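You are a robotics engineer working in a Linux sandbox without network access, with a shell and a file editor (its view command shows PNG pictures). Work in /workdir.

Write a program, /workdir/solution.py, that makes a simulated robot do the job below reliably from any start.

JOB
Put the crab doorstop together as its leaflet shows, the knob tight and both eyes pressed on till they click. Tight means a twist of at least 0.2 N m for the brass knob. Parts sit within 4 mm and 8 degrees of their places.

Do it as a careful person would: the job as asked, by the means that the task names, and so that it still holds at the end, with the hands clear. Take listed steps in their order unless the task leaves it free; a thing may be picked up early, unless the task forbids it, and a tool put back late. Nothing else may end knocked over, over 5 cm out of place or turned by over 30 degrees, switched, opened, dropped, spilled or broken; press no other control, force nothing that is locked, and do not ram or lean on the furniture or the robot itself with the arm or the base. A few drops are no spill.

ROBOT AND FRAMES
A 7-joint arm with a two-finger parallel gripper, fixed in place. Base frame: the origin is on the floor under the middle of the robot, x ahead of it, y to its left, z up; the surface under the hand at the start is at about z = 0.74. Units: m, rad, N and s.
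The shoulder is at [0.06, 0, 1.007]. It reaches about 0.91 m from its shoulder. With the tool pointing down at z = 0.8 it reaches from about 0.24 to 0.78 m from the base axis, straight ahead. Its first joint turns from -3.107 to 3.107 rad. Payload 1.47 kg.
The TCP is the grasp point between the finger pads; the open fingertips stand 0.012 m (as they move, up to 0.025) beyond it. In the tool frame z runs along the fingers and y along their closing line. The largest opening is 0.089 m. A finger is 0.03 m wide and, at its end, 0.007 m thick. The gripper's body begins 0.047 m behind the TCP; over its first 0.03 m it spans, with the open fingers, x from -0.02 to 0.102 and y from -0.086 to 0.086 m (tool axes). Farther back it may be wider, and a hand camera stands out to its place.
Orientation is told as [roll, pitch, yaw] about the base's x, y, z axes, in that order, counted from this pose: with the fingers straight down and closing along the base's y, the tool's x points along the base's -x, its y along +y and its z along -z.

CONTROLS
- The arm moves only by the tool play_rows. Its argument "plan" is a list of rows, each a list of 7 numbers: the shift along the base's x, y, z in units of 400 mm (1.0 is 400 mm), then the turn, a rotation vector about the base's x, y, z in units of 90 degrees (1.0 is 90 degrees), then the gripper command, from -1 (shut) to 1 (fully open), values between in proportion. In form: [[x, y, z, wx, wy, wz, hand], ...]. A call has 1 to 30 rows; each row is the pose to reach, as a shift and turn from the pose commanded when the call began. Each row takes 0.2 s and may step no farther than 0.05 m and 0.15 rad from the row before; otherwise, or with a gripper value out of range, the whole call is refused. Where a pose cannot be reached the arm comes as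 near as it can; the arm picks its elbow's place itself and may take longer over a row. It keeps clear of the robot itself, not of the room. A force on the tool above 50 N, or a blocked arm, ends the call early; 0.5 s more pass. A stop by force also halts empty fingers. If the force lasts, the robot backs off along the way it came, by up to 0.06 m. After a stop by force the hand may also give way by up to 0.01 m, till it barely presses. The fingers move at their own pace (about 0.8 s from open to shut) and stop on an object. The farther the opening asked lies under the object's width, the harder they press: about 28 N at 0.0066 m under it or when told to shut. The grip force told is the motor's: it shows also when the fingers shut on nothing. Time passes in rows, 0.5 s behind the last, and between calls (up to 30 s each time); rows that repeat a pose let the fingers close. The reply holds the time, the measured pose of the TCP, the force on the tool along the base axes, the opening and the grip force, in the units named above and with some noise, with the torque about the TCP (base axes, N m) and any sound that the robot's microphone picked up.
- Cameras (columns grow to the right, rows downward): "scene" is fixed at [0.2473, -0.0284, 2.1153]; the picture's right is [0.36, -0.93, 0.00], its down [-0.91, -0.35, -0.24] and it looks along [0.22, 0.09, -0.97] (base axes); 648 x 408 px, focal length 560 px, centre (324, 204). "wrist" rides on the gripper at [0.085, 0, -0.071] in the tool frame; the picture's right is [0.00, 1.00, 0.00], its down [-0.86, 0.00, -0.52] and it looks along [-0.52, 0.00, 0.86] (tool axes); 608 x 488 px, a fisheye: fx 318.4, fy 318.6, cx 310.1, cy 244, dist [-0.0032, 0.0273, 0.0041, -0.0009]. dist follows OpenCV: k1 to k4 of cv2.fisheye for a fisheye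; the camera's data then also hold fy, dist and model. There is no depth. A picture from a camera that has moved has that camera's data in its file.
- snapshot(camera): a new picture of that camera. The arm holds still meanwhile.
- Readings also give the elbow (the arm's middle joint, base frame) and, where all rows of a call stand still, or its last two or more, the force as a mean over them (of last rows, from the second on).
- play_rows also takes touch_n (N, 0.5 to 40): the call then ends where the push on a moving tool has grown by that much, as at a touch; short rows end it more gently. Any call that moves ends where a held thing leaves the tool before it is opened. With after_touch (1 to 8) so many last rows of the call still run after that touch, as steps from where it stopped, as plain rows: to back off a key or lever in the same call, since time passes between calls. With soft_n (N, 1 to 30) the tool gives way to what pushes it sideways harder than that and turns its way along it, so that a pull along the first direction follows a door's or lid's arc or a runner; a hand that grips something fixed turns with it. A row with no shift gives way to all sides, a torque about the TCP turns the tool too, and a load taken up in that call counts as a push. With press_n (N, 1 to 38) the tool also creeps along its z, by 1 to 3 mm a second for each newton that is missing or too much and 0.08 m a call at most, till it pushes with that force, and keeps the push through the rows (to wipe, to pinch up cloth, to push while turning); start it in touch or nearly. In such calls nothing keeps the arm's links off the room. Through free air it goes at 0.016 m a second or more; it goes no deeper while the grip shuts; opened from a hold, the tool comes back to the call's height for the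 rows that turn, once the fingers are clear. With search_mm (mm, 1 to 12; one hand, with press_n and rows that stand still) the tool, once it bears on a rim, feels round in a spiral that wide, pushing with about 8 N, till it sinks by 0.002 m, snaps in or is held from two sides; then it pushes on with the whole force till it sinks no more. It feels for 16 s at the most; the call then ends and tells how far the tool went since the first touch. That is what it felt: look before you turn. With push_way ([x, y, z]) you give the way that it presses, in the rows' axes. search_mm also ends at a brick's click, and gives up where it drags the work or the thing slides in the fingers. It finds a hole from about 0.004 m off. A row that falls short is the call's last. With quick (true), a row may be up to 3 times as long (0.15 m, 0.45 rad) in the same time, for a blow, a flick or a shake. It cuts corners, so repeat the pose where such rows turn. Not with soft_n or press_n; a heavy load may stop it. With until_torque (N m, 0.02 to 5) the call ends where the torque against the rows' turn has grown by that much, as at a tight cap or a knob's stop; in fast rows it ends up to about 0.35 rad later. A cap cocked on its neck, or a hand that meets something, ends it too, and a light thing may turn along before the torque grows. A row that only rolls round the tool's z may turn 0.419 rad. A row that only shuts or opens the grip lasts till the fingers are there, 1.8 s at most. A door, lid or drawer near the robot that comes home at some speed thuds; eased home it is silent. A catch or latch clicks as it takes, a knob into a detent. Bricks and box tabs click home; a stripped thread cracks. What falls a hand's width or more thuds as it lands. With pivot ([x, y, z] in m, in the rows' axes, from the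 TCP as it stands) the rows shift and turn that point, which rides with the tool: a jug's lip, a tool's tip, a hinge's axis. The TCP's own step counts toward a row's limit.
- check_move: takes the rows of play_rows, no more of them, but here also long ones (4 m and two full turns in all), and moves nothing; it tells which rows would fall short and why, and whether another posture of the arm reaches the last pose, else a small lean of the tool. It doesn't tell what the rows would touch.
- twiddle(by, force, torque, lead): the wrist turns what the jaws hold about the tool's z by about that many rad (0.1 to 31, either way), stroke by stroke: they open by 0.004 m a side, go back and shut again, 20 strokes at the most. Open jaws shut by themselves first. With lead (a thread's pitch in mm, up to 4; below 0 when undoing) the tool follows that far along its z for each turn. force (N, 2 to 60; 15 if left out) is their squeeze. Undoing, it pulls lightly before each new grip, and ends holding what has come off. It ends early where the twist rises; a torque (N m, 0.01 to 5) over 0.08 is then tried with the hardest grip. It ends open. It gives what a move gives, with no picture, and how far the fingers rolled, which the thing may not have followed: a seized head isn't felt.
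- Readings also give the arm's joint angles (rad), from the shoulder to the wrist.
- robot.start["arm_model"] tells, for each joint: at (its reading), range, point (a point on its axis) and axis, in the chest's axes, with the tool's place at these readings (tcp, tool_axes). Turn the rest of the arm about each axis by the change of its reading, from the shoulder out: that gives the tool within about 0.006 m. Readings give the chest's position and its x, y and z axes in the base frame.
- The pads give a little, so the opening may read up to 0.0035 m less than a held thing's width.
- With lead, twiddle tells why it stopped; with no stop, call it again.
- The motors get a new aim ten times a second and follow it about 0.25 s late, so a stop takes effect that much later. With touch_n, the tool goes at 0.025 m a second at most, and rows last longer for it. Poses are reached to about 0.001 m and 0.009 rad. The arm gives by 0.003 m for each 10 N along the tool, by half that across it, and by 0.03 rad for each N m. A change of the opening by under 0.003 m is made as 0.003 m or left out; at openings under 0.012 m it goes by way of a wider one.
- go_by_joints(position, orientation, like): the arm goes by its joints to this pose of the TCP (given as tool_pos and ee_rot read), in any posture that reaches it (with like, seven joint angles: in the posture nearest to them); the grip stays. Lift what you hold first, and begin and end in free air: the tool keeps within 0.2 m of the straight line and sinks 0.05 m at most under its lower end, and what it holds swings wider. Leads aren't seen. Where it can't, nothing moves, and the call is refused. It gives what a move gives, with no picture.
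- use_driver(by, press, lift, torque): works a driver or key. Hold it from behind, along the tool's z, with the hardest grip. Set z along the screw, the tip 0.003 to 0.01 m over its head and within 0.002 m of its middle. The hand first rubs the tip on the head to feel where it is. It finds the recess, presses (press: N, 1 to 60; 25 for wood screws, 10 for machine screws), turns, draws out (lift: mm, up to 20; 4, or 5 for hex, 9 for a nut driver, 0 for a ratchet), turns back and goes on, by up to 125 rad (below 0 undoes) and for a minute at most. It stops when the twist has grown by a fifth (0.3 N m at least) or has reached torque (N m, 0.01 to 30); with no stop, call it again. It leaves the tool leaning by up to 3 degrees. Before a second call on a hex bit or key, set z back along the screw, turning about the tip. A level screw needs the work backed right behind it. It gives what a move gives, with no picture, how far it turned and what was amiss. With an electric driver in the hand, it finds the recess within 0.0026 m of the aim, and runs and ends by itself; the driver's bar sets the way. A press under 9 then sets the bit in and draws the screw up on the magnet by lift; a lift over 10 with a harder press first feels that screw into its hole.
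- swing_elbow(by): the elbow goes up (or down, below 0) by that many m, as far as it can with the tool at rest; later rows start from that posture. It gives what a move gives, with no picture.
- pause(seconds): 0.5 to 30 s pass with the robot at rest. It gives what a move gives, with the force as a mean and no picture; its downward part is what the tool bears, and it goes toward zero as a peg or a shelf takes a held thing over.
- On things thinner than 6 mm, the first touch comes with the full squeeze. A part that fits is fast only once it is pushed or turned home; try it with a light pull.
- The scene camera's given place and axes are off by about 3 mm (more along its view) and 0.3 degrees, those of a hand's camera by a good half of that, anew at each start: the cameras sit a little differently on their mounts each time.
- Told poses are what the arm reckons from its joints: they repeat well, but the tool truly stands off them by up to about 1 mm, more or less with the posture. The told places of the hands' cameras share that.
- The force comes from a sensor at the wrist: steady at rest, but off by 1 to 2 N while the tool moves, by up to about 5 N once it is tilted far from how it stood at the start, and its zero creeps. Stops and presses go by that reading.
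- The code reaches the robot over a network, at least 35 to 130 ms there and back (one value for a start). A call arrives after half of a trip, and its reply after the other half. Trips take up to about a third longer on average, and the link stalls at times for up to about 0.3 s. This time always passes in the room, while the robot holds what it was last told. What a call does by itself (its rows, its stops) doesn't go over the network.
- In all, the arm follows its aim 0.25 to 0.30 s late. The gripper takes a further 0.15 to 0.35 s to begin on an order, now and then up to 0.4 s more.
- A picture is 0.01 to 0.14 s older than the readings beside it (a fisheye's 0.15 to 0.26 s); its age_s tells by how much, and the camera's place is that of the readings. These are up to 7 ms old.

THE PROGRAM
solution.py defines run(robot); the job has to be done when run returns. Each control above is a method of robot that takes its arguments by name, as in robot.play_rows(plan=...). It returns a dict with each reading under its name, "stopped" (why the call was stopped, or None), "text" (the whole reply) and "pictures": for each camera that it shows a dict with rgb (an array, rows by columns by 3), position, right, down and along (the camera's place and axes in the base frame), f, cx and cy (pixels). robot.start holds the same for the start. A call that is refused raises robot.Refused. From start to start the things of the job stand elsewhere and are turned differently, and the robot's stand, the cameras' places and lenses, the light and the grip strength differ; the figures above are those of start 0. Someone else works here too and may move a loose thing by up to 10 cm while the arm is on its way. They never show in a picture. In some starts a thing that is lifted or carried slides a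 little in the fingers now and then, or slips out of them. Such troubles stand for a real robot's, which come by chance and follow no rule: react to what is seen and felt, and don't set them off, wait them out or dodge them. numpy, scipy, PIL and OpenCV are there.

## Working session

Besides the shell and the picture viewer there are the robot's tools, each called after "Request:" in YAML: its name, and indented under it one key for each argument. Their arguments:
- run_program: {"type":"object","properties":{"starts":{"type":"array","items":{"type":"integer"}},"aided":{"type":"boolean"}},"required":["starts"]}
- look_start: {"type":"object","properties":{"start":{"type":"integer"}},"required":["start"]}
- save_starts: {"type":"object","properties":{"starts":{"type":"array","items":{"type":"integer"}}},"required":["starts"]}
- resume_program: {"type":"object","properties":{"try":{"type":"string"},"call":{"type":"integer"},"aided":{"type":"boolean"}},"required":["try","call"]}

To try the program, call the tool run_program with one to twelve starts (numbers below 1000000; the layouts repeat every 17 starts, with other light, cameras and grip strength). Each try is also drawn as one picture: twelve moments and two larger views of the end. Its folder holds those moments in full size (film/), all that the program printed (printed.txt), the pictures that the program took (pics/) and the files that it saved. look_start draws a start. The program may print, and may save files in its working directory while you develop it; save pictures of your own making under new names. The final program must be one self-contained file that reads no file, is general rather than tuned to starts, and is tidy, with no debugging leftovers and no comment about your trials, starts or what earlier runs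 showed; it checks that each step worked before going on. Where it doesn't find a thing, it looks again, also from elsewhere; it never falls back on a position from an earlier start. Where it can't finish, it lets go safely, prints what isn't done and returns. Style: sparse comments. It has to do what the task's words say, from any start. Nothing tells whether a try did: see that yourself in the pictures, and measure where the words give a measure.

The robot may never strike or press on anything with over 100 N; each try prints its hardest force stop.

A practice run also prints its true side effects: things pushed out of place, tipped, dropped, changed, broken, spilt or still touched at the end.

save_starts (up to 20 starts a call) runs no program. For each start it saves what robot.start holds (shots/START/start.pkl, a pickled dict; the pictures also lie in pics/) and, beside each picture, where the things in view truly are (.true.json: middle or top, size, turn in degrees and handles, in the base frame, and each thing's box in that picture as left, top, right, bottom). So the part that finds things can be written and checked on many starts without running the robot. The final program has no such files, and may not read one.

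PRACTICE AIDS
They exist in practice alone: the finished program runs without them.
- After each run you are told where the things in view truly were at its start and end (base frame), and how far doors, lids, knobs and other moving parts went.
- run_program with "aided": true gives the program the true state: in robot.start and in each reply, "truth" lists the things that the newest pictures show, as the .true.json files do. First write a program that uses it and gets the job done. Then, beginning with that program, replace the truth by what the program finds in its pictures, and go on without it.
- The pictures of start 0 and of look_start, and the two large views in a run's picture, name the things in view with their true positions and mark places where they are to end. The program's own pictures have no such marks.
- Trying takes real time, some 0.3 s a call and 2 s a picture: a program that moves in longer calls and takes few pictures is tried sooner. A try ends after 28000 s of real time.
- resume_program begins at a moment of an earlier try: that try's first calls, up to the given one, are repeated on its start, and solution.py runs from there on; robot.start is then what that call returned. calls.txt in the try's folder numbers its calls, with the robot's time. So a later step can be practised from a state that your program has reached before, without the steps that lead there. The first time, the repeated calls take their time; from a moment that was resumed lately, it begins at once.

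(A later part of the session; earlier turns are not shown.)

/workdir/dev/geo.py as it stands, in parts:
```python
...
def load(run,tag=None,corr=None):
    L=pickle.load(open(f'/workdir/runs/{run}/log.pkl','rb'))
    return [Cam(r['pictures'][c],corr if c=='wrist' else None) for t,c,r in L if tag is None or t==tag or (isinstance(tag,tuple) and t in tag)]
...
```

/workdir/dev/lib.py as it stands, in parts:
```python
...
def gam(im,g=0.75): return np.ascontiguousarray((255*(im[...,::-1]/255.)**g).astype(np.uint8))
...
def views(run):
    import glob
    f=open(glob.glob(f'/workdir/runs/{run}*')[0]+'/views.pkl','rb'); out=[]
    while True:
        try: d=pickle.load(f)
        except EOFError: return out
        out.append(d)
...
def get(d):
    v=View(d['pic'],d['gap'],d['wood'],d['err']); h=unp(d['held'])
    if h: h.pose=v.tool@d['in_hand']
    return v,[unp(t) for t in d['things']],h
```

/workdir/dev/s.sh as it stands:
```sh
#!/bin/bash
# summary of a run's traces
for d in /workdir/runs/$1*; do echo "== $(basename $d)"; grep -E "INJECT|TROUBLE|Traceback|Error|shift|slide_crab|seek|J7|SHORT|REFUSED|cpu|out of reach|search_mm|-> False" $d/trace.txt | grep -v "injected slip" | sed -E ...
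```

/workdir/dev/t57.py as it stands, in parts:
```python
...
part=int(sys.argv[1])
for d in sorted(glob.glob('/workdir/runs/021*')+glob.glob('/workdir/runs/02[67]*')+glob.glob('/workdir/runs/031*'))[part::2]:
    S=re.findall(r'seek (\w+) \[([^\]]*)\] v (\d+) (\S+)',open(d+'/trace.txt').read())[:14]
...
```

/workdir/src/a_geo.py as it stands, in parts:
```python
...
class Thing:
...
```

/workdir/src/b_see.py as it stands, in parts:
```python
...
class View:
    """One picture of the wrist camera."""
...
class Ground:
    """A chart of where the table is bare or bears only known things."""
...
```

Request:
run_program:
  starts: [211,217,222,226,231,237,203,251,255,218]

```text
start 211: the program ran to its end; ended at 744 s after 414 calls; force stops 0; side effects: none; picture: runs/033_start211/film.png
truly, at the start (base frame, m): walking leg middle [0.536, 0.26, 0.775], turned 144.0 degrees; swimming paddle middle [0.517, 0.23, 0.769], turned 144.0 degrees; walking leg middle [0.495, 0.203, 0.775], turned 144.0 degrees; pincer middle [0.467, 0.18, 0.778], turned 144.0 degrees; walking leg middle [0.454, 0.146, 0.775], turned 144.0 degrees; walking leg middle [0.575, -0.132, 0.775], turned 154.0 degrees; pincer middle [0.551, -0.159, 0.778], turned 154.0 degrees; walking leg middle [0.545, -0.195, 0.775], turned 154.0 degrees; walking leg middle [0.53, -0.226, 0.775], turned 154.0 degrees; swimming paddle middle [0.516, -0.258, 0.769], turned 154.0 degrees; carapace middle [0.772, 0.285, 0.752], turned -92.0 degrees; brass knob middle [0.782, -0.201, 0.751], turned -53.0 degrees; crab eye middle [0.817, -0.278, 0.752], turned -119.0 degrees; peg board middle [0.535, -0.19, 0.755], turned -116.0 degrees; peg board middle [0.486, 0.209, 0.755],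 turned -126.0 degrees; crab belly middle [0.72, 0.04, 0.775], turned -90.0 degrees
truly, at the end (base frame, m): walking leg middle [0.723, 0.145, 0.769], turned 88.0 degrees; swimming paddle middle [0.792, -0.012, 0.763], turned -30.0 degrees; walking leg middle [0.681, 0.134, 0.769], turned 115.0 degrees; pincer middle [0.638, 0.096, 0.772], turned 152.0 degrees; walking leg middle [0.763, 0.131, 0.769], turned 62.0 degrees; walking leg middle [0.681, -0.054, 0.769], turned -114.0 degrees; pincer middle [0.638, -0.017, 0.772], turned -152.0 degrees; walking leg middle [0.723, -0.065, 0.769], turned -88.0 degrees; walking leg middle [0.763, -0.052, 0.769], turned -62.0 degrees; swimming paddle middle [0.792, 0.091, 0.763], turned 30.0 degrees; carapace middle [0.721, 0.04, 0.782], turned -90.0 degrees; brass knob middle [0.72, 0.04, 0.806], turned -79.0 degrees; crab eye middle [0.678, 0.058, 0.796], turned -116.0 degrees; crab eye middle [0.678, 0.024, 0.796], turned -97.0 degrees; peg board middle [0.486, 0.209, 0.755], turned -126.0 degrees; green pane middle [0.575, 0.49, 0.795], turned 0.0 degrees
The crab doorstop is together.

start 217: the program ran to its end; ended at 892 s after 488 calls; force stops 0; side effects: none; picture: runs/033_start217/film.png
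truly, at the start (base frame, m): walking leg middle [0.514, 0.397, 0.775], turned -159.0 degrees; swimming paddle middle [0.528, 0.365, 0.769], turned -159.0 degrees; walking leg middle [0.539, 0.332, 0.775], turned -159.0 degrees; pincer middle [0.543, 0.296, 0.778], turned -159.0 degrees; walking leg middle [0.564, 0.267, 0.775], turned -159.0 degrees; walking leg middle [0.538, -0.106, 0.775], turned 161.0 degrees; pincer middle [0.517, -0.136, 0.778], turned 161.0 degrees; walking leg middle [0.515, -0.172, 0.775], turned 161.0 degrees; walking leg middle [0.503, -0.205, 0.775], turned 161.0 degrees; swimming paddle middle [0.493, -0.239, 0.769], turned 161.0 degrees; carapace middle [0.723, 0.29, 0.752], turned -95.0 degrees; brass knob middle [0.644, -0.141, 0.751], turned -55.0 degrees; crab eye middle [0.807, -0.242, 0.752], turned -90.0 degrees; crab eye middle [0.793, -0.302, 0.752], turned -127.0 degrees; peg board middle [0.505, -0.169, 0.755], turned -109.0 degrees; crab belly middle [0.72, 0.04, 0.775], turned -90.0 degrees
truly, at the end (base frame, m): walking leg middle [0.759, 0.133, 0.769], turned 62.0 degrees; swimming paddle middle [0.788, 0.093, 0.763], turned 29.0 degrees; walking leg middle [0.719, 0.148, 0.769], turned 87.0 degrees; pincer middle [0.634, 0.1, 0.772], turned 152.0 degrees; walking leg middle [0.678, 0.137, 0.769], turned 114.0 degrees; walking leg middle [0.676, -0.051, 0.769], turned -116.0 degrees; pincer middle [0.633, -0.013, 0.772], turned -152.0 degrees; walking leg middle [0.717, -0.063, 0.769], turned -88.0 degrees; walking leg middle [0.758, -0.049, 0.769], turned -63.0 degrees; swimming paddle middle [0.787, -0.01, 0.763], turned -31.0 degrees; carapace middle [0.717, 0.042, 0.782], turned -91.0 degrees; brass knob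 middle [0.716, 0.042, 0.806], turned -89.0 degrees; crab eye middle [0.674, 0.025, 0.796], turned -88.0 degrees; crab eye middle [0.674, 0.059, 0.796], turned -128.0 degrees; peg board middle [0.53, 0.328, 0.755], turned -69.0 degrees; green pane middle [0.575, 0.49, 0.795], turned 0.0 degrees
The crab doorstop is together.

start 222: the program ran to its end; ended at 779 s after 425 calls; force stops 0; side effects: none; picture: runs/033_start222/film.png
truly, at the start (base frame, m): walking leg middle [0.461, 0.309, 0.775], turned -151.0 degrees; swimming paddle middle [0.479, 0.279, 0.769], turned -151.0 degrees; walking leg middle [0.495, 0.248, 0.775], turned -151.0 degrees; pincer middle [0.504, 0.213, 0.778], turned -151.0 degrees; walking leg middle [0.529, 0.187, 0.775], turned -151.0 degrees; walking leg middle [0.541, -0.156, 0.775], turned 176.0 degrees; pincer middle [0.529, -0.19, 0.778], turned 176.0 degrees; walking leg middle [0.536, -0.226, 0.775], turned 176.0 degrees; walking leg middle [0.534, -0.26, 0.775], turned 176.0 degrees; swimming paddle middle [0.533, -0.295, 0.769], turned 176.0 degrees; carapace middle [0.744, 0.349, 0.752], turned -102.0 degrees; brass knob middle [0.777, -0.082, 0.751], turned -106.0 degrees; crab eye middle [0.806, -0.251, 0.752], turned -83.0 degrees; crab eye middle [0.7, -0.309, 0.752], turned -87.0 degrees; peg board middle [0.526, -0.225, 0.755], turned -94.0 degrees
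truly, at the end (base frame, m): walking leg middle [0.737, 0.119, 0.769], turned 63.0 degrees; swimming paddle middle [0.766, 0.08, 0.763], turned 31.0 degrees; walking leg middle [0.697, 0.133, 0.769], turned 89.0 degrees; pincer middle [0.612, 0.082, 0.772], turned 153.0 degrees; walking leg middle [0.655, 0.12, 0.769], turned 116.0 degrees; walking leg middle [0.658, -0.068, 0.769], turned -114.0 degrees; pincer middle [0.614, -0.031, 0.772], turned -151.0 degrees; walking leg middle [0.7, -0.078, 0.769], turned -87.0 degrees; walking leg middle [0.74, -0.063, 0.769], turned -61.0 degrees; swimming paddle middle [0.769, -0.023, 0.763], turned -29.0 degrees; carapace middle [0.697, 0.027, 0.782], turned -89.0 degrees; brass knob middle [0.696, 0.027, 0.806], turned -128.0 degrees; crab eye middle [0.654, 0.043, 0.796], turned -81.0 degrees; crab eye middle [0.654, 0.009, 0.796], turned -83.0 degrees; peg board middle [0.486, 0.243, 0.755], turned -61.0 degrees; green pane middle [0.575, 0.49, 0.795], turned 0.0 degrees
The crab doorstop is together.

start 226: the program ran to its end; ended at 849 s after 477 calls; force stops 0; side effects: none; picture: runs/033_start226/film.png
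truly, at the start (base frame, m): walking leg middle [0.522, 0.289, 0.775], turned -151.0 degrees; swimming paddle middle [0.541, 0.259, 0.769], turned -151.0 degrees; walking leg middle [0.556, 0.228, 0.775], turned -151.0 degrees; pincer middle [0.565, 0.193, 0.778], turned -151.0 degrees; walking leg middle [0.59, 0.167, 0.775], turned -151.0 degrees; walking leg middle [0.605, -0.146, 0.775], turned 145.0 degrees; pincer middle [0.577, -0.169, 0.778], turned 145.0 degrees; walking leg middle [0.565, -0.203, 0.775], turned 145.0 degrees; walking leg middle [0.545, -0.232, 0.775], turned 145.0 degrees; swimming paddle middle [0.526, -0.262, 0.769], turned 145.0 degrees; carapace middle [0.741, 0.245, 0.752], turned -95.0 degrees; brass knob middle [0.795, -0.094, 0.751], turned -84.0 degrees; crab eye middle [0.699, -0.168, 0.752], turned -53.0 degrees; crab eye middle [0.713, -0.285, 0.752], turned -114.0 degrees; peg board middle [0.556, -0.197, 0.755], turned -125.0 degrees
truly, at the end (base frame, m): walking leg middle [0.763, 0.131, 0.769], turned 62.0 degrees; swimming paddle middle [0.792, -0.012, 0.763], turned -30.0 degrees; walking leg middle [0.723, 0.145, 0.769], turned 88.0 degrees; pincer middle [0.638, 0.097, 0.772], turned 152.0 degrees; walking leg middle [0.681, 0.134, 0.769], turned 115.0 degrees; walking leg middle [0.681, -0.054, 0.769], turned -115.0 degrees; pincer middle [0.638, -0.016, 0.772], turned -152.0 degrees; walking leg middle [0.723, -0.066, 0.769], turned -88.0 degrees; walking leg middle [0.763, -0.051, 0.769], turned -62.0 degrees; swimming paddle middle [0.792, 0.091, 0.763], turned 30.0 degrees; carapace middle [0.721, 0.039, 0.782], turned -90.0 degrees; brass knob middle [0.72, 0.04, 0.806], turned -103.0 degrees; crab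 eye middle [0.679, 0.022, 0.796], turned -53.0 degrees; crab eye middle [0.679, 0.056, 0.796], turned -112.0 degrees; peg board middle [0.547, 0.223, 0.755], turned -61.0 degrees; green pane middle [0.575, 0.49, 0.795], turned 0.0 degrees
The crab doorstop is together.

start 231: the program ran to its end; ended at 1176 s after 708 calls; force stops 0; side effects: none; picture: runs/033_start231/film.png
truly, at the start (base frame, m): walking leg middle [0.538, 0.272, 0.775], turned 173.0 degrees; swimming paddle middle [0.535, 0.237, 0.769], turned 173.0 degrees; walking leg middle [0.529, 0.202, 0.775], turned 173.0 degrees; pincer middle [0.515, 0.169, 0.778], turned 173.0 degrees; walking leg middle [0.52, 0.133, 0.775], turned 173.0 degrees; walking leg middle [0.585, -0.126, 0.775], turned 177.0 degrees; pincer middle [0.574, -0.161, 0.778], turned 177.0 degrees; walking leg middle [0.582, -0.196, 0.775], turned 177.0 degrees; walking leg middle [0.58, -0.231, 0.775], turned 177.0 degrees; swimming paddle middle [0.579, -0.266, 0.769], turned 177.0 degrees; carapace middle [0.68, 0.289, 0.752], turned -94.0 degrees; brass knob middle [0.696, -0.156, 0.751], turned -77.0 degrees; crab eye middle [0.794, -0.225, 0.752], turned -62.0 degrees; crab eye middle [0.708, -0.263, 0.752], turned -107.0 degrees; peg board middle [0.518, 0.204, 0.755], turned -97.0 degrees; green pane middle [0.575, 0.49, 0.795], turned 0.0 degrees
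truly, at the end (base frame, m): walking leg middle [0.753, 0.129, 0.769], turned 62.0 degrees; swimming paddle middle [0.783, 0.089, 0.763], turned 30.0 degrees; walking leg middle [0.716, 0.143, 0.769], turned 84.0 degrees; pincer middle [0.628, 0.095, 0.772], turned 152.0 degrees; walking leg middle [0.671, 0.132, 0.769], turned 115.0 degrees; walking leg middle [0.671, -0.056, 0.769], turned -115.0 degrees; pincer middle [0.629, -0.019, 0.772], turned -151.0 degrees; walking leg middle [0.713, -0.068, 0.769], turned -88.0 degrees; walking leg middle [0.753, -0.053, 0.769], turned -62.0 degrees; swimming paddle middle [0.783, -0.013, 0.763], turned -30.0 degrees; carapace middle [0.712, 0.039, 0.782], turned -93.0 degrees; brass knob middle [0.71, 0.038, 0.806], turned -99.0 degrees; crab eye middle [0.67, 0.058, 0.796], turned -65.0 degrees; crab eye middle [0.668, 0.024, 0.796], turned -76.0 degrees; peg board middle [0.518, 0.204, 0.755], turned -97.0 degrees; green pane middle [0.575, 0.49, 0.795], turned 0.0 degrees
The crab doorstop is together.

start 237: the program ran to its end; ended at 775 s after 440 calls; force stops 0; side effects: none; picture: runs/033_start237/film.png
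truly, at the start (base frame, m): walking leg middle [0.493, 0.31, 0.775], turned -175.0 degrees; swimming paddle middle [0.498, 0.275, 0.769], turned -175.0 degrees; walking leg middle [0.499, 0.24, 0.775], turned -175.0 degrees; pincer middle [0.493, 0.205, 0.778], turned -175.0 degrees; walking leg middle [0.506, 0.171, 0.775], turned -175.0 degrees; walking leg middle [0.509, -0.146, 0.775], turned -169.0 degrees; pincer middle [0.506, -0.182, 0.778], turned -169.0 degrees; walking leg middle [0.522, -0.215, 0.775], turned -169.0 degrees; walking leg middle [0.529, -0.249, 0.775], turned -169.0 degrees; swimming paddle middle [0.537, -0.283, 0.769], turned -169.0 degrees; carapace middle [0.669, 0.326, 0.752], turned -76.0 degrees; brass knob middle [0.715, -0.177, 0.751], turned -99.0 degrees; crab eye middle [0.647, -0.268, 0.752], turned -101.0 degrees; crab eye middle [0.796, -0.198, 0.752], turned -75.0 degrees; peg board middle [0.489, 0.239, 0.755], turned -85.0 degrees; crab belly middle [0.72, 0.04, 0.775], turned -90.0 degrees
truly, at the end (base frame, m): walking leg middle [0.748, 0.131, 0.769], turned 62.0 degrees; swimming paddle middle [0.777, 0.091, 0.763], turned 31.0 degrees; walking leg middle [0.708, 0.145, 0.769], turned 88.0 degrees; pincer middle [0.623, 0.095, 0.772], turned 153.0 degrees; walking leg middle [0.666, 0.133, 0.769], turned 115.0 degrees; walking leg middle [0.667, -0.055, 0.769], turned -114.0 degrees; pincer middle [0.623, -0.017, 0.772], turned -152.0 degrees; walking leg middle [0.708, -0.066, 0.769], turned -88.0 degrees; walking leg middle [0.749, -0.052, 0.769], turned -62.0 degrees; swimming paddle middle [0.778, -0.012, 0.763], turned -30.0 degrees; carapace middle [0.706, 0.039, 0.782], turned -90.0 degrees; brass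 knob middle [0.706, 0.039, 0.806], turned -131.0 degrees; crab eye middle [0.663, 0.022, 0.796], turned -153.0 degrees; crab eye middle [0.663, 0.056, 0.796], turned -74.0 degrees; peg board middle [0.489, 0.239, 0.755], turned -85.0 degrees; green pane middle [0.575, 0.49, 0.795], turned 0.0 degrees
The crab doorstop is together.

start 203: the program ran to its end; ended at 718 s after 408 calls; force stops 0; side effects: none; picture: runs/033_start203/film.png
truly, at the start (base frame, m): walking leg middle [0.493, 0.31, 0.775], turned -175.0 degrees; swimming paddle middle [0.498, 0.275, 0.769], turned -175.0 degrees; walking leg middle [0.499, 0.24, 0.775], turned -175.0 degrees; pincer middle [0.493, 0.205, 0.778], turned -175.0 degrees; walking leg middle [0.506, 0.171, 0.775], turned -175.0 degrees; walking leg middle [0.509, -0.146, 0.775], turned -169.0 degrees; pincer middle [0.506, -0.182, 0.778], turned -169.0 degrees; walking leg middle [0.522, -0.215, 0.775], turned -169.0 degrees; walking leg middle [0.529, -0.249, 0.775], turned -169.0 degrees; swimming paddle middle [0.537, -0.283, 0.769], turned -169.0 degrees; carapace middle [0.669, 0.326, 0.752], turned -76.0 degrees; brass knob middle [0.715, -0.177, 0.751], turned -99.0 degrees; crab eye middle [0.647, -0.268, 0.752], turned -101.0 degrees; crab eye middle [0.796, -0.198, 0.752], turned -75.0 degrees; peg board middle [0.489, 0.239, 0.755], turned -85.0 degrees; green pane middle [0.575, 0.49, 0.795], turned 0.0 degrees
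truly, at the end (base frame, m): walking leg middle [0.75, 0.131, 0.769], turned 62.0 degrees; swimming paddle middle [0.778, 0.092, 0.763], turned 30.0 degrees; walking leg middle [0.709, 0.146, 0.769], turned 88.0 degrees; pincer middle [0.624, 0.097, 0.772], turned 152.0 degrees; walking leg middle [0.667, 0.134, 0.769], turned 115.0 degrees; walking leg middle [0.667, -0.054, 0.769], turned -115.0 degrees; pincer middle [0.624, -0.016, 0.772], turned -152.0 degrees; walking leg middle [0.708, -0.065, 0.769], turned -88.0 degrees; walking leg middle [0.749, -0.051, 0.769], turned -62.0 degrees; swimming paddle middle [0.778, -0.012, 0.763], turned -30.0 degrees; carapace middle [0.707, 0.04, 0.782], turned -90.0 degrees; brass knob middle [0.706, 0.04, 0.806], turned -126.0 degrees; crab eye middle [0.665, 0.023, 0.796], turned -102.0 degrees; crab eye middle [0.664, 0.057, 0.796], turned -75.0 degrees; peg board middle [0.489, 0.239, 0.755], turned -85.0 degrees; green pane middle [0.575, 0.49, 0.795], turned 0.0 degrees
The crab doorstop is together.

start 251: the program ran to its end; ended at 796 s after 453 calls; force stops 0; side effects: none; picture: runs/033_start251/film.png
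truly, at the start (base frame, m): walking leg middle [0.514, 0.397, 0.775], turned -159.0 degrees; swimming paddle middle [0.528, 0.365, 0.769], turned -159.0 degrees; walking leg middle [0.539, 0.332, 0.775], turned -159.0 degrees; pincer middle [0.543, 0.296, 0.778], turned -159.0 degrees; walking leg middle [0.564, 0.267, 0.775], turned -159.0 degrees; walking leg middle [0.538, -0.106, 0.775], turned 161.0 degrees; pincer middle [0.517, -0.136, 0.778], turned 161.0 degrees; walking leg middle [0.515, -0.172, 0.775], turned 161.0 degrees; walking leg middle [0.503, -0.205, 0.775], turned 161.0 degrees; swimming paddle middle [0.493, -0.239, 0.769], turned 161.0 degrees; carapace middle [0.723, 0.29, 0.752], turned -95.0 degrees; brass knob middle [0.644, -0.141, 0.751], turned -55.0 degrees; crab eye middle [0.807, -0.242, 0.752], turned -90.0 degrees; crab eye middle [0.793, -0.302, 0.752], turned -127.0 degrees; peg board middle [0.53, 0.328, 0.755], turned -69.0 degrees; green pane middle [0.575, 0.49, 0.795], turned 0.0 degrees
truly, at the end (base frame, m): walking leg middle [0.742, 0.119, 0.769], turned 63.0 degrees; swimming paddle middle [0.772, 0.08, 0.763], turned 31.0 degrees; walking leg middle [0.701, 0.133, 0.769], turned 89.0 degrees; pincer middle [0.617, 0.083, 0.772], turned 153.0 degrees; walking leg middle [0.66, 0.121, 0.769], turned 116.0 degrees; walking leg middle [0.663, -0.067, 0.769], turned -114.0 degrees; pincer middle [0.619, -0.031, 0.772], turned -151.0 degrees; walking leg middle [0.705, -0.078, 0.769], turned -87.0 degrees; walking leg middle [0.745, -0.063, 0.769], turned -61.0 degrees; swimming paddle middle [0.773, -0.023, 0.763], turned -29.0 degrees; carapace middle [0.701, 0.027, 0.782], turned -89.0 degrees; brass knob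 middle [0.7, 0.027, 0.806], turned -24.0 degrees; crab eye middle [0.659, 0.01, 0.796], turned -91.0 degrees; crab eye middle [0.658, 0.044, 0.796], turned -126.0 degrees; peg board middle [0.53, 0.328, 0.755], turned -69.0 degrees; green pane middle [0.575, 0.49, 0.795], turned 0.0 degrees
The crab doorstop is together.

start 255: the program ran to its end; ended at 807 s after 452 calls; force stops 0; side effects: none; picture: runs/033_start255/film.png
truly, at the start (base frame, m): walking leg middle [0.557, 0.413, 0.775], turned -163.0 degrees; swimming paddle middle [0.569, 0.38, 0.769], turned -163.0 degrees; walking leg middle [0.578, 0.346, 0.775], turned -163.0 degrees; pincer middle [0.579, 0.31, 0.778], turned -163.0 degrees; walking leg middle [0.598, 0.279, 0.775], turned -163.0 degrees; walking leg middle [0.569, -0.148, 0.775], turned -155.0 degrees; pincer middle [0.575, -0.183, 0.778], turned -155.0 degrees; walking leg middle [0.598, -0.211, 0.775], turned -155.0 degrees; walking leg middle [0.613, -0.243, 0.775], turned -155.0 degrees; swimming paddle middle [0.629, -0.274, 0.769], turned -155.0 degrees; carapace middle [0.728, 0.292, 0.752], turned -89.0 degrees; brass knob middle [0.732, -0.178, 0.751], turned -108.0 degrees; crab eye middle [0.771, -0.275, 0.752], turned -86.0 degrees; crab eye middle [0.726, -0.299, 0.752], turned -117.0 degrees; peg board middle [0.588, -0.216, 0.755], turned -65.0 degrees
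truly, at the end (base frame, m): walking leg middle [0.746, 0.131, 0.769], turned 62.0 degrees; swimming paddle middle [0.774, 0.092, 0.763], turned 30.0 degrees; walking leg middle [0.704, 0.145, 0.769], turned 88.0 degrees; pincer middle [0.62, 0.096, 0.772], turned 152.0 degrees; walking leg middle [0.663, 0.134, 0.769], turned 115.0 degrees; walking leg middle [0.663, -0.054, 0.769], turned -115.0 degrees; pincer middle [0.62, -0.017, 0.772], turned -151.0 degrees; walking leg middle [0.705, -0.065, 0.769], turned -88.0 degrees; walking leg middle [0.745, -0.051, 0.769], turned -62.0 degrees; swimming paddle middle [0.774, -0.012, 0.763], turned -30.0 degrees; carapace middle [0.703, 0.04, 0.782], turned -90.0 degrees; brass knob middle [0.702, 0.04, 0.806], turned -133.0 degrees; crab eye middle [0.66, 0.057, 0.796], turned -86.0 degrees; crab eye middle [0.66, 0.023, 0.796], turned -116.0 degrees; peg board middle [0.568, 0.343, 0.755], turned -73.0 degrees; green pane middle [0.575, 0.49, 0.795], turned 0.0 degrees
The crab doorstop is together.

start 218: the program ran to its end; ended at 785 s after 590 calls; force stops 0; side effects: none; picture: runs/033_start218/film.png
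truly, at the start (base frame, m): walking leg middle [0.559, 0.383, 0.775], turned -154.0 degrees; swimming paddle middle [0.576, 0.352, 0.769], turned -154.0 degrees; walking leg middle [0.59, 0.32, 0.775], turned -154.0 degrees; pincer middle [0.597, 0.284, 0.778], turned -154.0 degrees; walking leg middle [0.62, 0.257, 0.775], turned -154.0 degrees; walking leg middle [0.578, -0.133, 0.775], turned 174.0 degrees; pincer middle [0.565, -0.167, 0.778], turned 174.0 degrees; walking leg middle [0.571, -0.203, 0.775], turned 174.0 degrees; walking leg middle [0.567, -0.237, 0.775], turned 174.0 degrees; swimming paddle middle [0.565, -0.272, 0.769], turned 174.0 degrees; carapace middle [0.753, 0.294, 0.752], turned -88.0 degrees; brass knob middle [0.684, -0.111, 0.751], turned -98.0 degrees; crab eye middle [0.758, -0.216, 0.752], turned -67.0 degrees; crab eye middle [0.808, -0.228, 0.752], turned -124.0 degrees; peg board middle [0.561, -0.202, 0.755], turned -96.0 degrees
truly, at the end (base frame, m): walking leg middle [0.597, 0.434, 0.749], turned -157.0 degrees; swimming paddle middle [0.576, 0.352, 0.769], turned -154.0 degrees; walking leg middle [0.722, 0.145, 0.769], turned 89.0 degrees; pincer middle [0.597, 0.284, 0.778], turned -154.0 degrees; walking leg middle [0.681, 0.134, 0.769], turned 115.0 degrees; walking leg middle [0.681, -0.054, 0.769], turned -115.0 degrees; pincer middle [0.565, -0.167, 0.778], turned 174.0 degrees; walking leg middle [0.723, -0.066, 0.769], turned -88.0 degrees; walking leg middle [0.763, -0.051, 0.769], turned -62.0 degrees; swimming paddle middle [0.565, -0.272, 0.769], turned 174.0 degrees; carapace middle [0.753, 0.294, 0.752], turned -88.0 degrees; brass knob middle [0.684, -0.111, 0.751], turned -98.0 degrees; crab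 eye middle [0.758, -0.216, 0.752], turned -67.0 degrees; crab eye middle [0.808, -0.228, 0.752], turned -124.0 degrees; peg board middle [0.561, -0.202, 0.755], turned -96.0 degrees; crab belly middle [0.72, 0.04, 0.775], turned -90.0 degrees
Stopped: the fingers did not get the walking leg. Not fitted: walking leg, swimming paddle, swimming paddle, pincer, pincer, carapace, brass knob, eye, eye
```

```bash
cd /workdir; dev/s.sh 033 130 40
```

```text
== 033_start203
[ 21 34] slide_crab 
[362 718] cpu 22
The crab doorstop is together.
== 033_start211
[255 417] shift knob[782,-200,0,-0,-0,0] w31,awk14 [748,-168,0,0,0,0]
[366 744] cpu 24
The crab doorstop is together.
== 033_start217
[ 21 36] slide_crab 
[ 65 111] TROUBLE the held thing left the tool
[ 89 152] seek leg [602.37 246.16 15. ] v 15 leg[643,269,10,-17,129,-112] [98.21 0.9 0.92 0]
[ 89 152] shift leg[643,269,10,-17,129,-112] w11,awk29 [565,192,1,-12,-5,-136]
[375 806] search [-0, 0, 0] | stopped in row 12: it sank and bears again, or is held from two sides
[428 892] cpu 29
The crab doorstop is together.
== 033_start218
[130 210] TROUBLE the held thing left the tool
[152 244] seek leg [596.11 426.77 15. ] v 25 leg[637,436,10,23,-123,-106] [98.2 0.94 0.98 0]
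[152 244] shift leg[637,436,10,23,-123,-106] w14,awk27 [476,415,8,48,-95,-96]
[161 260] TROUBLE the fingers did not get the walking leg
[184 297] seek leg [595.91 426.16 15. ] v 32 leg[637,436,10,23,-123,-106] [98.14 0.94 0.98 0]
[184 297] shift leg[637,436,10,23,-123,-106] w14,awk36 [460,412,8,66,-74,-75]
[193 311] TROUBLE the fingers did not get the walking leg
[217 352] seek leg [596.71 426.64 15. ] v 39 leg[637,436,10,23,-123,-106] [98.35 0.93 0.98 0.8 ]
[230 375] shift leg[637,436,10,23,-123,-106] w14,awk27 [476,415,8,48,-95,-96]
[241 391] TROUBLE the fingers did not get the walking leg
[262 424] seek leg [595.88 426.09 15. ] v 49 leg[637,436,10,23,-123,-106] [98.57 0.92 1. 1. ]
[262 424] shift leg[637,436,10,23,-123,-106] w14,awk36 [460,412,8,66,-74,-75]
[271 438] TROUBLE the fingers did not get the walking leg
[295 478] seek leg [592.57 429.7 15. ] v 56 leg[637,436,10,23,-123,-106] [98.2 0.84 1. 0]
[308 502] shift leg[637,436,10,23,-123,-106] w14,awk27 [476,415,8,48,-95,-96]
[319 519] TROUBLE the fingers did not get the walking leg
[340 551] seek leg [596.2 426.42 15. ] v 66 leg[637,436,10,23,-123,-105] [98.69 0.83 0.98 0]
[340 551] shift leg[637,436,10,23,-123,-105] w14,awk36 [460,412,8,66,-74,-75]
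[349 565] TROUBLE the fingers did not get the walking leg
[373 606] seek leg [595.97 426.03 15. ] v 73 leg[637,436,10,23,-123,-106] [98.06 0.95 1. 0]
[386 629] shift leg[637,436,10,23,-123,-106] w14,awk27 [476,415,8,48,-95,-96]
[397 646] TROUBLE the fingers did not get the walking leg
[418 679] seek leg [596.42 426.27 15. ] v 83 leg[637,436,9,23,-121,-107] [96.61 0.95 0.98 0]
[418 679] shift leg[637,436,9,23,-121,-107] w14,awk36 [467,396,8,24,-115,-115]
[427 694] TROUBLE the fingers did not get the walking leg
[451 735] seek leg [595.74 426.4 15. ] v 90 leg[637,436,10,23,-123,-106] [98.43 0.93 0.98 0]
[464 759] shift leg[637,436,10,23,-123,-106] w14,awk27 [476,415,8,48,-95,-96]
[475 777] TROUBLE the fingers did not get the walking leg
[479 785] cpu 66
Stopped: the fingers did not get the walking leg. Not fitted: walking leg, swimming paddle
== 033_start222
[ 21 36] slide_crab 
[ 34 62] shift knob[777,-81,-0,0,0,0] w31,awk7 [748,-152,0,0,0,0]
[376 779] cpu 24
The crab doorstop is together.
== 033_start226
[ 21 36] shift shell[741,245,0,-0,-0,-95] w38,awk7 [731,296,0,-0,-0,-125]
[ 39 68] shift knob[794,-95,-0,-0,0,-0] w31,awk7 [748,-152,0,0,0,-0]
[146 241] TROUBLE the held thing left the tool
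[170 280] seek leg [ 542.03 -240.71 15. ] v 26 leg[580,-259,30,-7,2,144] [5.91 0.98 0.96 0]
[418 849] cpu 27
The crab doorstop is together.
== 033_start231
[ 21 34] slide_crab 
[ 43 73] TROUBLE the held thing left the tool
[ 67 110] seek leg [ 591.73 -121.25 15. ] v 12 leg[629,-129,29,-8,0,177] [5.56 0.93 0.95 0]
[197 317] TROUBLE the held thing left the tool
[219 353] seek paddle [555.95 260.22 15. ] v 37 paddle[587,256,42,-17,117,108] [93.59 0.95 0.98 0]
[219 353] shift paddle[587,256,42,-17,117,108] w14,awk25 [591,370,8,27,-113,-113]
[222 364] TROUBLE the swimming paddle is not where it was
[245 402] seek paddle [558.2 259.85 15. ] v 44 paddle[587,256,42,-17,116,108] [93.05 0.93 0.96 0]
[245 402] shift paddle[587,256,42,-17,116,108] w44,awk30 [591,370,8,27,-113,-114]
[273 449] shift paddle[591,370,8,27,-113,-114] w40,awk36 [589,357,2,23,-0,174]
[283 469] J7 [-0, 1, 1, 2, -2, 1, 3]
[286 472] J7 [-0, 1, 1, 2, -2, 1, 3]
[287 474] J7 [-0, 1, 1, 2, -2, 1, 3]
[288 475] J7 [-0, 1, 1, 2, -2, 1, 3]
[289 477] J7 [-0, 1, 1, 2, -2, 1, 3]
[444 898] search [-0, 0, -0] | stopped in row 12: it sank and bears again, or is held from two sides
[453 911] -> False
[456 914] TROUBLE the eye is not where it was
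[477 946] seek eye [772.66 -28.37 15. ] v 81 NONE None
[487 971] seek eye [500.61 35.03 15. ] v 84 eye[487,42,5,62,68,76] [84. 1. 1. 1.]
[487 971] shift eye[487,42,5,62,68,76] w15,awk16 [493,27,5,6,-117,-130]
[512 1016] shift eye[493,27,5,6,-117,-130] w15,awk26 [492,40,0,-0,-0,-174]
[551 1090] search [0, 0, 0] | stopped in row 12: it sank and bears again, or is held from two sides
[606 1176] cpu 59
The crab doorstop is together.
== 033_start237
[ 21 35] slide_crab 
[292 625] TROUBLE the eye is not where it was
[313 660] seek eye [ 727.72 -258.91 15. ] v 51 eye[730,-260,0,0,0,52] [0. 1. 0.96 0.9 ]
[386 775] cpu 31
The crab doorstop is together.
== 033_start251
[ 36 64] slide_crab 
[ 49 82] shift shell[721,290,-0,-0,0,-95] w38,awk7 [731,296,0,-0,-0,-125]
[399 796] cpu 24
The crab doorstop is together.
== 033_start255
[ 36 66] slide_crab 
[266 436] TROUBLE the carapace is not where it was
[287 472] seek shell [763.57 323.52 15. ] v 50 shell[775,344,0,0,0,-89] [0. 0.87 0.92 0.8 ]
[395 807] cpu 29
The crab doorstop is together.
```

View /workdir/runs/033_start218/film.png

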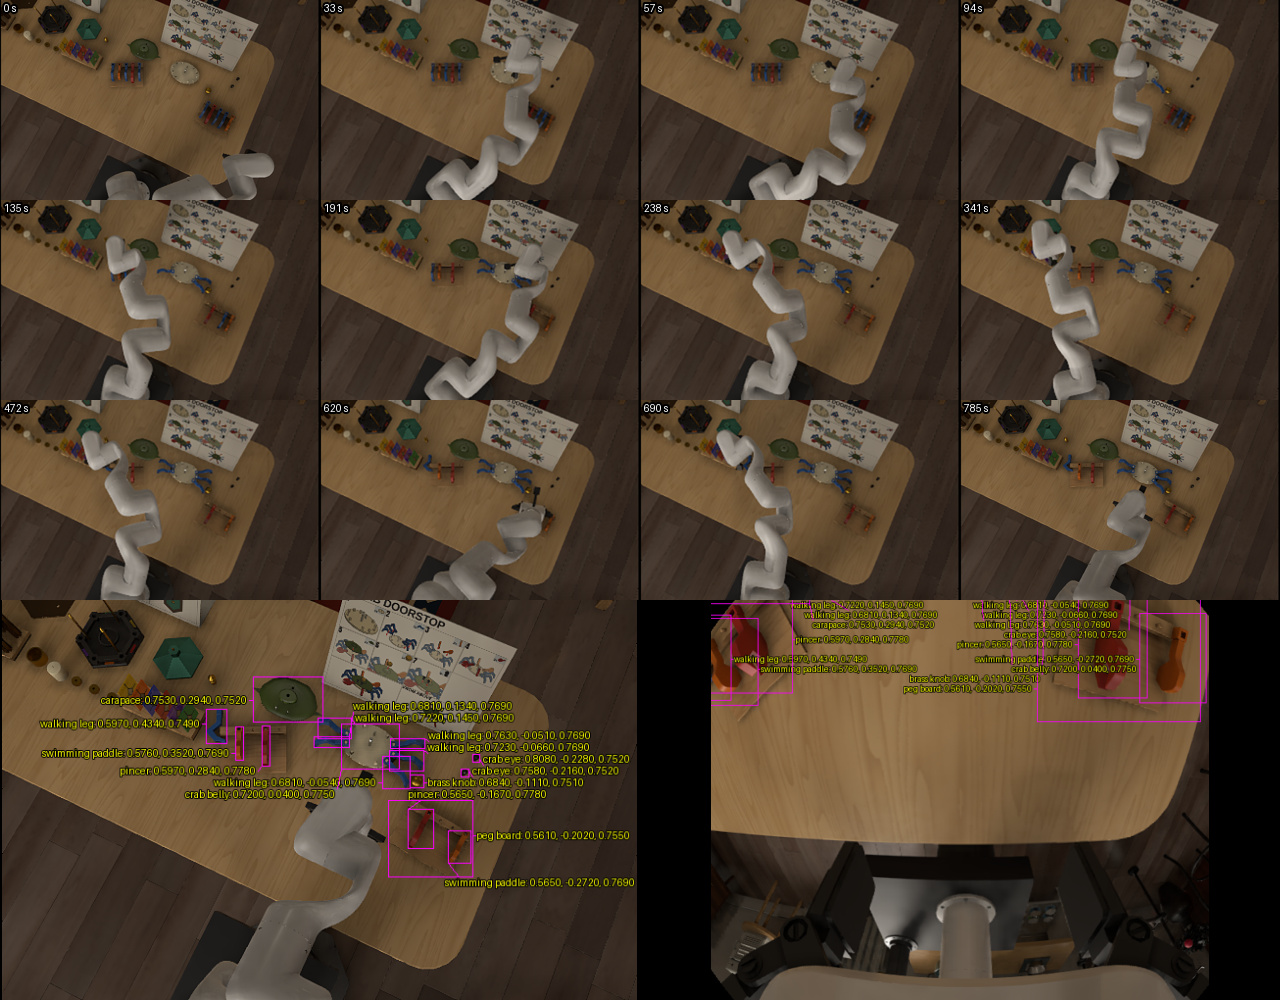

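```bash
cd /workdir; awk '/^\[1[2-9][0-9]/' runs/033_start218/trace.txt | cut -c1-260 | head -70; cat dev/lib.py
```

```text
[120   194]   v20 confirm leg[745.0,-17.2,16.1,-0.1,0.7,-62.4] d [-0.23  0.25 -0.29 -0.46  0.26 -0.17] shows [0.94 0.98] 49
[120   194] pick leg[594.4,399.5,22.0,-0.0,0.0,-154.7] grip(w12,awk0,[34.0,0.0,24.5,0.0,180.0,0.0])
[123   199]  v21 grasp leg[594.4,399.3,21.7,-0.0,0.0,-154.3] d [-0.02  0.19 -0.33 -0.   -0.01  0.42] shows [0.98 0.9 ] 47
[127   205]  play_rows {'touch_n': 6} z 45.7 F [ 0.  -0.3  0. ] Tz 0.0 gap 0.0211 
[128   207]  shut on 11.8
[129   208]  play_rows {'touch_n': 10} z 58.0 F [ 0.2 -0.2 -0.5] Tz -0.01 gap 0.0118 
[129   208] mount leg [-57.0,25.0,16.0,0.0,0.0,152.0]
[129   208]  lower [-57.0,25.0,16.0,0.0,0.0,152.0] 
[130   210]   play_rows {} z 125.3 F [ 0.3 -0.1 -0.1] Tz -0.01 gap 0.0 stopped in row 5: the held thing left the tool
[130   210]   TROUBLE the arm stopped: stopped in row 5: the held thing left the tool; the commanded pose is now the measured one
[130   210] recover
[131   211]  lose leg[617.9,363.4,101.2,-0.1,0.4,-169.2]
[133   214]  play_rows {'touch_n': 8} z 149.5 F [-0.1 -0.2 -0.3] Tz -0.01 gap 0.0207 
[134   216]  survey
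[143   228]   v23 track_crab belly[719.2,39.6,0.4,0.0,-0.0,-90.2] d [-0.05 -0.71  0.43  0.    0.   -0.1 ] shows [0.79 0.87] 160
[143   228]   look_round  135
[152   244]   seek leg [596.11 426.77  15.  ] v 25 leg[637.5,436.5,10.1,23.1,-123.1,-106.1] [98.2   0.94  0.98  0.98]
[152   244]   found belly[719.2,39.6,0.4,0.0,-0.0,-90.2] leaflet[836.4,24.1,0.0,0.0,0.0,0.5] board[608.9,-207.1,0.0,0.0,0.0,174.0] board[624.6,336.2,0.0,-0.0,-0.0,-154.3] paddle[609.2,367.9,22.0,-0.0,-0.0,-154.5] paddle[601.3,-276.7,22.0,-0.0,0.0,174.3] pincer
[152   244] shift leg[637.5,436.5,10.1,23.1,-123.1,-106.1] grip(w14,awk27,[11.0,18.8,7.0,-6.5,-124.2,124.2]) [476.1,415.3,8.2,48.7,-95.6,-96.7]
[152   244]  pick leg[637.5,436.5,10.1,23.1,-123.1,-106.1] grip(w14,awk27,[11.0,18.8,7.0,-6.5,-124.2,124.2])
[155   254]   v28 grasp leg[637.4,436.9,9.9,23.2,-123.0,-106.0] d [-0.14 -0.35 -0.19 -0.01  0.01  0.12] shows [0.96 0.85] 54
[159   258]   play_rows {'touch_n': 6} z 77.8 F [ 0.  -0.7  0.9] Tz 0.01 gap 0.0218 stopped in row 3: touch
[161   260]   lose leg[637.4,436.9,9.9,23.2,-123.0,-106.0]
[161   260]   TROUBLE the fingers did not get the walking leg
[161   260] recover
[163   264]  play_rows {'touch_n': 8} z 150.1 F [ 0.1 -0.3 -0.2] Tz -0.01 gap 0.0218 
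[164   265]  survey
[169   276]   go_by_joints {} z 260.0 F [ 0.1 -0.1 -0.4] Tz -0.01 gap 0.0888 [-0.003, -0.283, 0.003, 2.236, 0.002, 1.192, -0.002]
[175   282]   v30 track_crab belly[719.4,39.4,0.6,0.0,-0.0,-90.1] d [ 0.28  0.2   0.59  0.   -0.    0.09] shows [0.81 0.87] 153
[175   282]   look_round  135
[184   297]   seek leg [595.91 426.16  15.  ] v 32 leg[637.5,436.5,10.6,23.6,-123.3,-106.5] [98.14  0.94  0.98  0.82]
[184   297]   found belly[719.4,39.4,0.6,0.0,-0.0,-90.1] leaflet[836.5,23.4,0.0,0.0,0.0,0.5] board[608.9,-207.1,0.0,0.0,0.0,174.0] board[624.6,336.2,0.0,-0.0,-0.0,-154.3] paddle[609.2,367.9,22.0,-0.0,-0.0,-154.5] paddle[601.3,-276.7,22.0,-0.0,0.0,174.3] pincer
[184   297] shift leg[637.5,436.5,10.6,23.6,-123.3,-106.5] grip(w14,awk36,[-6.3,20.7,7.0,89.6,-9.4,-9.4]) [460.2,412.2,8.2,66.7,-74.2,-75.8]
[184   297]  pick leg[637.5,436.5,10.6,23.6,-123.3,-106.5] grip(w14,awk36,[-6.3,20.7,7.0,89.6,-9.4,-9.4])
[187   305]   v35 grasp leg[637.5,436.5,9.9,23.7,-123.1,-106.4] d [-0.   -0.04 -0.62 -0.04 -0.09  0.24] shows [0.85 0.95] 68
[191   309]   play_rows {'touch_n': 6} z 78.8 F [-0.3 -0.8  0.5] Tz 0.03 gap 0.0218 stopped in row 3: touch
[193   311]   lose leg[637.5,436.5,9.9,23.7,-123.1,-106.4]
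[193   311]   TROUBLE the fingers did not get the walking leg
[193   311] recover
[195   315]  play_rows {'touch_n': 8} z 150.2 F [ 0.  -0.4 -0.6] Tz 0.01 gap 0.0218 
[196   317]  survey
import pickle,sys,time
exec(''.join(open('/workdir/src/'+f).read() for f in ('a_geo.py','b_see.py','c_arm.py','d_grip.py','e_job.py')),globals())
from mont import mont
np.set_printoptions(precision=2,suppress=True,linewidth=200)
def gam(im,g=0.75): return np.ascontiguousarray((255*(im[...,::-1]/255.)**g).astype(np.uint8))
def oldviews(run,tags,gap=89,err=np.eye(4)):
    L=pickle.load(open(f'/workdir/runs/{run}/log.pkl','rb'))
    wood=np.median(log_colour(L[0][2]['pictures']['wrist']['rgb'])[60:290,150:460,:2].reshape(-1,2),0)
    return [View(r['pictures']['wrist'],gap,wood,err) for t,c,r in L if t in tags],[r.get('truth') for t,c,r in L if t in tags]
def draw(view,things,others=(),scale=2,crop=False):
    im=cv2.resize(gam(view.rgb),None,fx=scale,fy=scale,interpolation=cv2.INTER_CUBIC); A=[]
    for t in things:
        e=view.edges(t,[o for o in list(others)+list(things) if o is not t])
        if not len(e): continue
        e=moved(t.pose,e); off=view.measure(e,2)[3]; uv=view.project(np.array([[.8,.2],[.5,.5],[.2,.8]])@e); A.append(uv.reshape(-1,2))
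        for qs,o in zip((uv+.5)*scale-.5,off):
            for q in qs: cv2.circle(im,tuple(int(x) for x in q.round()),1 if scale>2 else 0,(0,255,0) if abs(o)<1.1 else (255,0,255),-1)
    if crop and A:
        A=np.vstack(A); a=np.maximum(A.min(0)-12,0)*scale; b=(A.max(0)+12)*scale; im=im[int(a[1]):int(b[1]),int(a[0]):int(b[0])]
    return im
PAL=np.uint8([(60,110,160),(170,230,230),(255,255,255),(0,140,0),(0,220,255),(255,60,0),(0,120,255),(0,0,220),(160,160,0),(0,0,0),(120,120,120)])
TN={'walking leg':'leg','swimming paddle':'paddle','pincer':'pincer','carapace':'shell','brass knob':'knob','crab eye':'eye','crab belly':'belly'}
OFFLINE=True
exec(open('/workdir/dev/dev.py').read(),globals())
def views(run):
    import glob
    f=open(glob.glob(f'/workdir/runs/{run}*')[0]+'/views.pkl','rb'); out=[]
    while True:
        try: d=pickle.load(f)
        except EOFError: return out
        out.append(d)
def unp(t):
    if t is None: return None
    x=Thing(t[0],t[1]); x.seat=t[2]; return x
def get(d):
    v=View(d['pic'],d['gap'],d['wood'],d['err']); h=unp(d['held'])
    if h: h.pose=v.tool@d['in_hand']
    return v,[unp(t) for t in d['things']],h
```

```bash
cd /workdir/dev; cat > t59.py <<'E'
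exec(open("lib.py").read())
V=views('033_start218')
ims=[]
for k in (22,24,25,26,28,35):
    v,th,h=get(V[k]); ims.append(cv2.resize(gam(v.rgb),None,fx=0.9,fy=0.9))
cv2.imwrite('/workdir/v/a.png',np.vstack([np.hstack(ims[:3]),np.hstack(ims[3:])]))
E
OMP_NUM_THREADS=1 python t59.py; python - <<'E'
import json,glob
for f in sorted(glob.glob('/workdir/shots/218/*/*.true.json')+glob.glob('/workdir/shots/218/*.true.json')):
    print(f)
    for t in json.load(open(f)) if isinstance(json.load(open(f)),list) else json.load(open(f)).get('things',[]):
        print({k:v for k,v in t.items() if k not in('box',)}) if t['name'] not in ('walking leg','swimming paddle','pincer') else 0
E
```

```text
/workdir/shots/218/pics/000_scene.true.json
{'name': 'carapace', 'centre': [0.753, 0.294, 0.752], 'size': [0.208, 0.115, 0.025], 'yaw': -88.0, 'tilt': 0, 'foot_top_z': [0.74, 0.765]}
{'name': 'brass knob', 'centre': [0.684, -0.111, 0.751], 'size': [0.032, 0.032, 0.023], 'yaw': -98.0, 'tilt': 0, 'foot_top_z': [0.74, 0.763]}
{'name': 'crab eye', 'centre': [0.758, -0.216, 0.752], 'size': [0.016, 0.016, 0.025], 'yaw': -67.0, 'tilt': 0, 'foot_top_z': [0.74, 0.765]}
{'name': 'crab eye', 'centre': [0.808, -0.228, 0.752], 'size': [0.016, 0.016, 0.025], 'yaw': -124.0, 'tilt': 0, 'foot_top_z': [0.74, 0.765]}
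{'name': 'peg board', 'centre': [0.561, -0.202, 0.755], 'size': [0.176, 0.126, 0.03], 'yaw': -96.0, 'tilt': 0, 'foot_top_z': [0.74, 0.77]}
/workdir/shots/218/pics/000_wrist.true.json
{'name': 'carapace', 'centre': [0.753, 0.294, 0.752], 'size': [0.208, 0.115, 0.025], 'yaw': -88.0, 'tilt': 0, 'foot_top_z': [0.74, 0.765]}
{'name': 'brass knob', 'centre': [0.684, -0.111, 0.751], 'size': [0.032, 0.032, 0.023], 'yaw': -98.0, 'tilt': 0, 'foot_top_z': [0.74, 0.763]}
{'name': 'crab eye', 'centre': [0.758, -0.216, 0.752], 'size': [0.016, 0.016, 0.025], 'yaw': -67.0, 'tilt': 0, 'foot_top_z': [0.74, 0.765]}
{'name': 'crab eye', 'centre': [0.808, -0.228, 0.752], 'size': [0.016, 0.016, 0.025], 'yaw': -124.0, 'tilt': 0, 'foot_top_z': [0.74, 0.765]}
{'name': 'peg board', 'centre': [0.561, -0.202, 0.755], 'size': [0.176, 0.126, 0.03], 'yaw': -96.0, 'tilt': 0, 'foot_top_z': [0.74, 0.77]}
```

View /workdir/v/a.png

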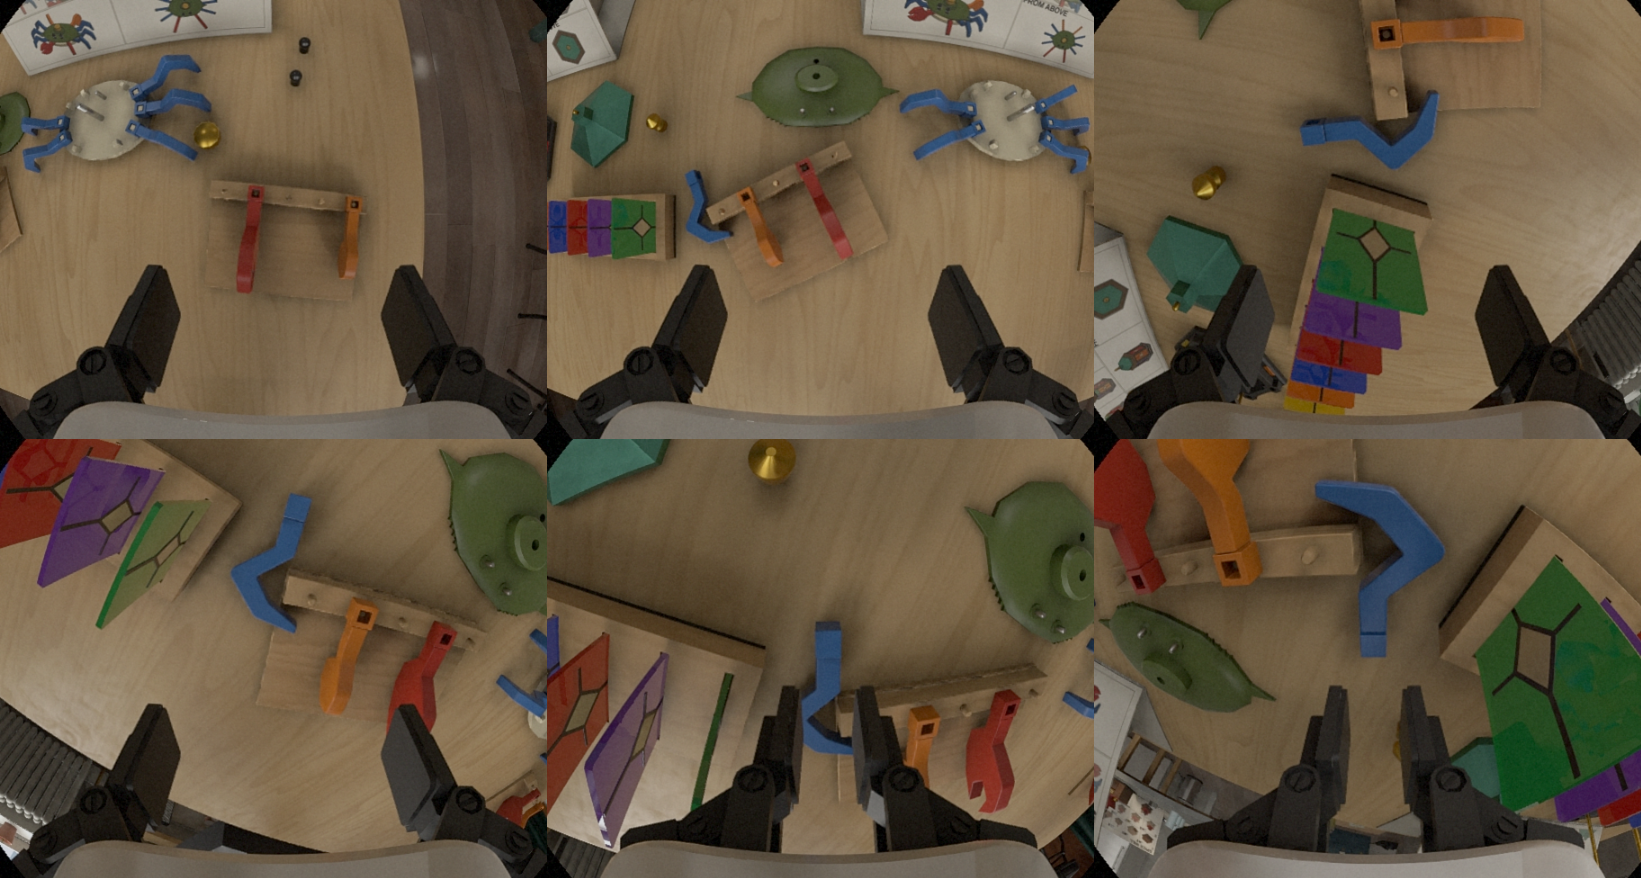

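```bash
cd /workdir/dev; cat > t60.py <<'E'
exec(open("lib.py").read())
import glob,os
ims=[]
for run in sorted(glob.glob('/workdir/runs/033*')+glob.glob('/workdir/runs/031*')):
    V=views(os.path.basename(run))
    d=next(d for d in V if len(d['things'])>10)
    vs=[View(x['pic'],x['gap'],d['wood'],d['err']) for x in V[:3]]
    g=Ground(vs,[Thing(a,b) for a,b,c in d['things'] if a!='leaflet'])
    im=cv2.cvtColor(g.known[::-1,::-1]*255,cv2.COLOR_GRAY2BGR); im=np.ascontiguousarray(im)
    cv2.putText(im,run[-3:],(100,140),0,0.5,(0,0,255)); ims.append(cv2.copyMakeBorder(im,2,2,2,2,0,value=(255,0,0)))
cv2.imwrite('/workdir/v/a.png',np.vstack([np.hstack(ims[k:k+6]) for k in (0,6,12)]))
E
OMP_NUM_THREADS=1 python t60.py; grep -l "green pane" /workdir/shots/*/pics/*.true.json | head -1 | xargs python -c "
import json,sys
for t in json.load(open(sys.argv[1])):
    if 'pane' in t['name'] or 'rack' in t['name']: print(t)"
```

```text
Traceback (most recent call last):
  File "<string>", line 4, in <module>
    if 'pane' in t['name'] or 'rack' in t['name']: print(t)
                 ~^^^^^^^^
TypeError: string indices must be integers, not 'str'
```

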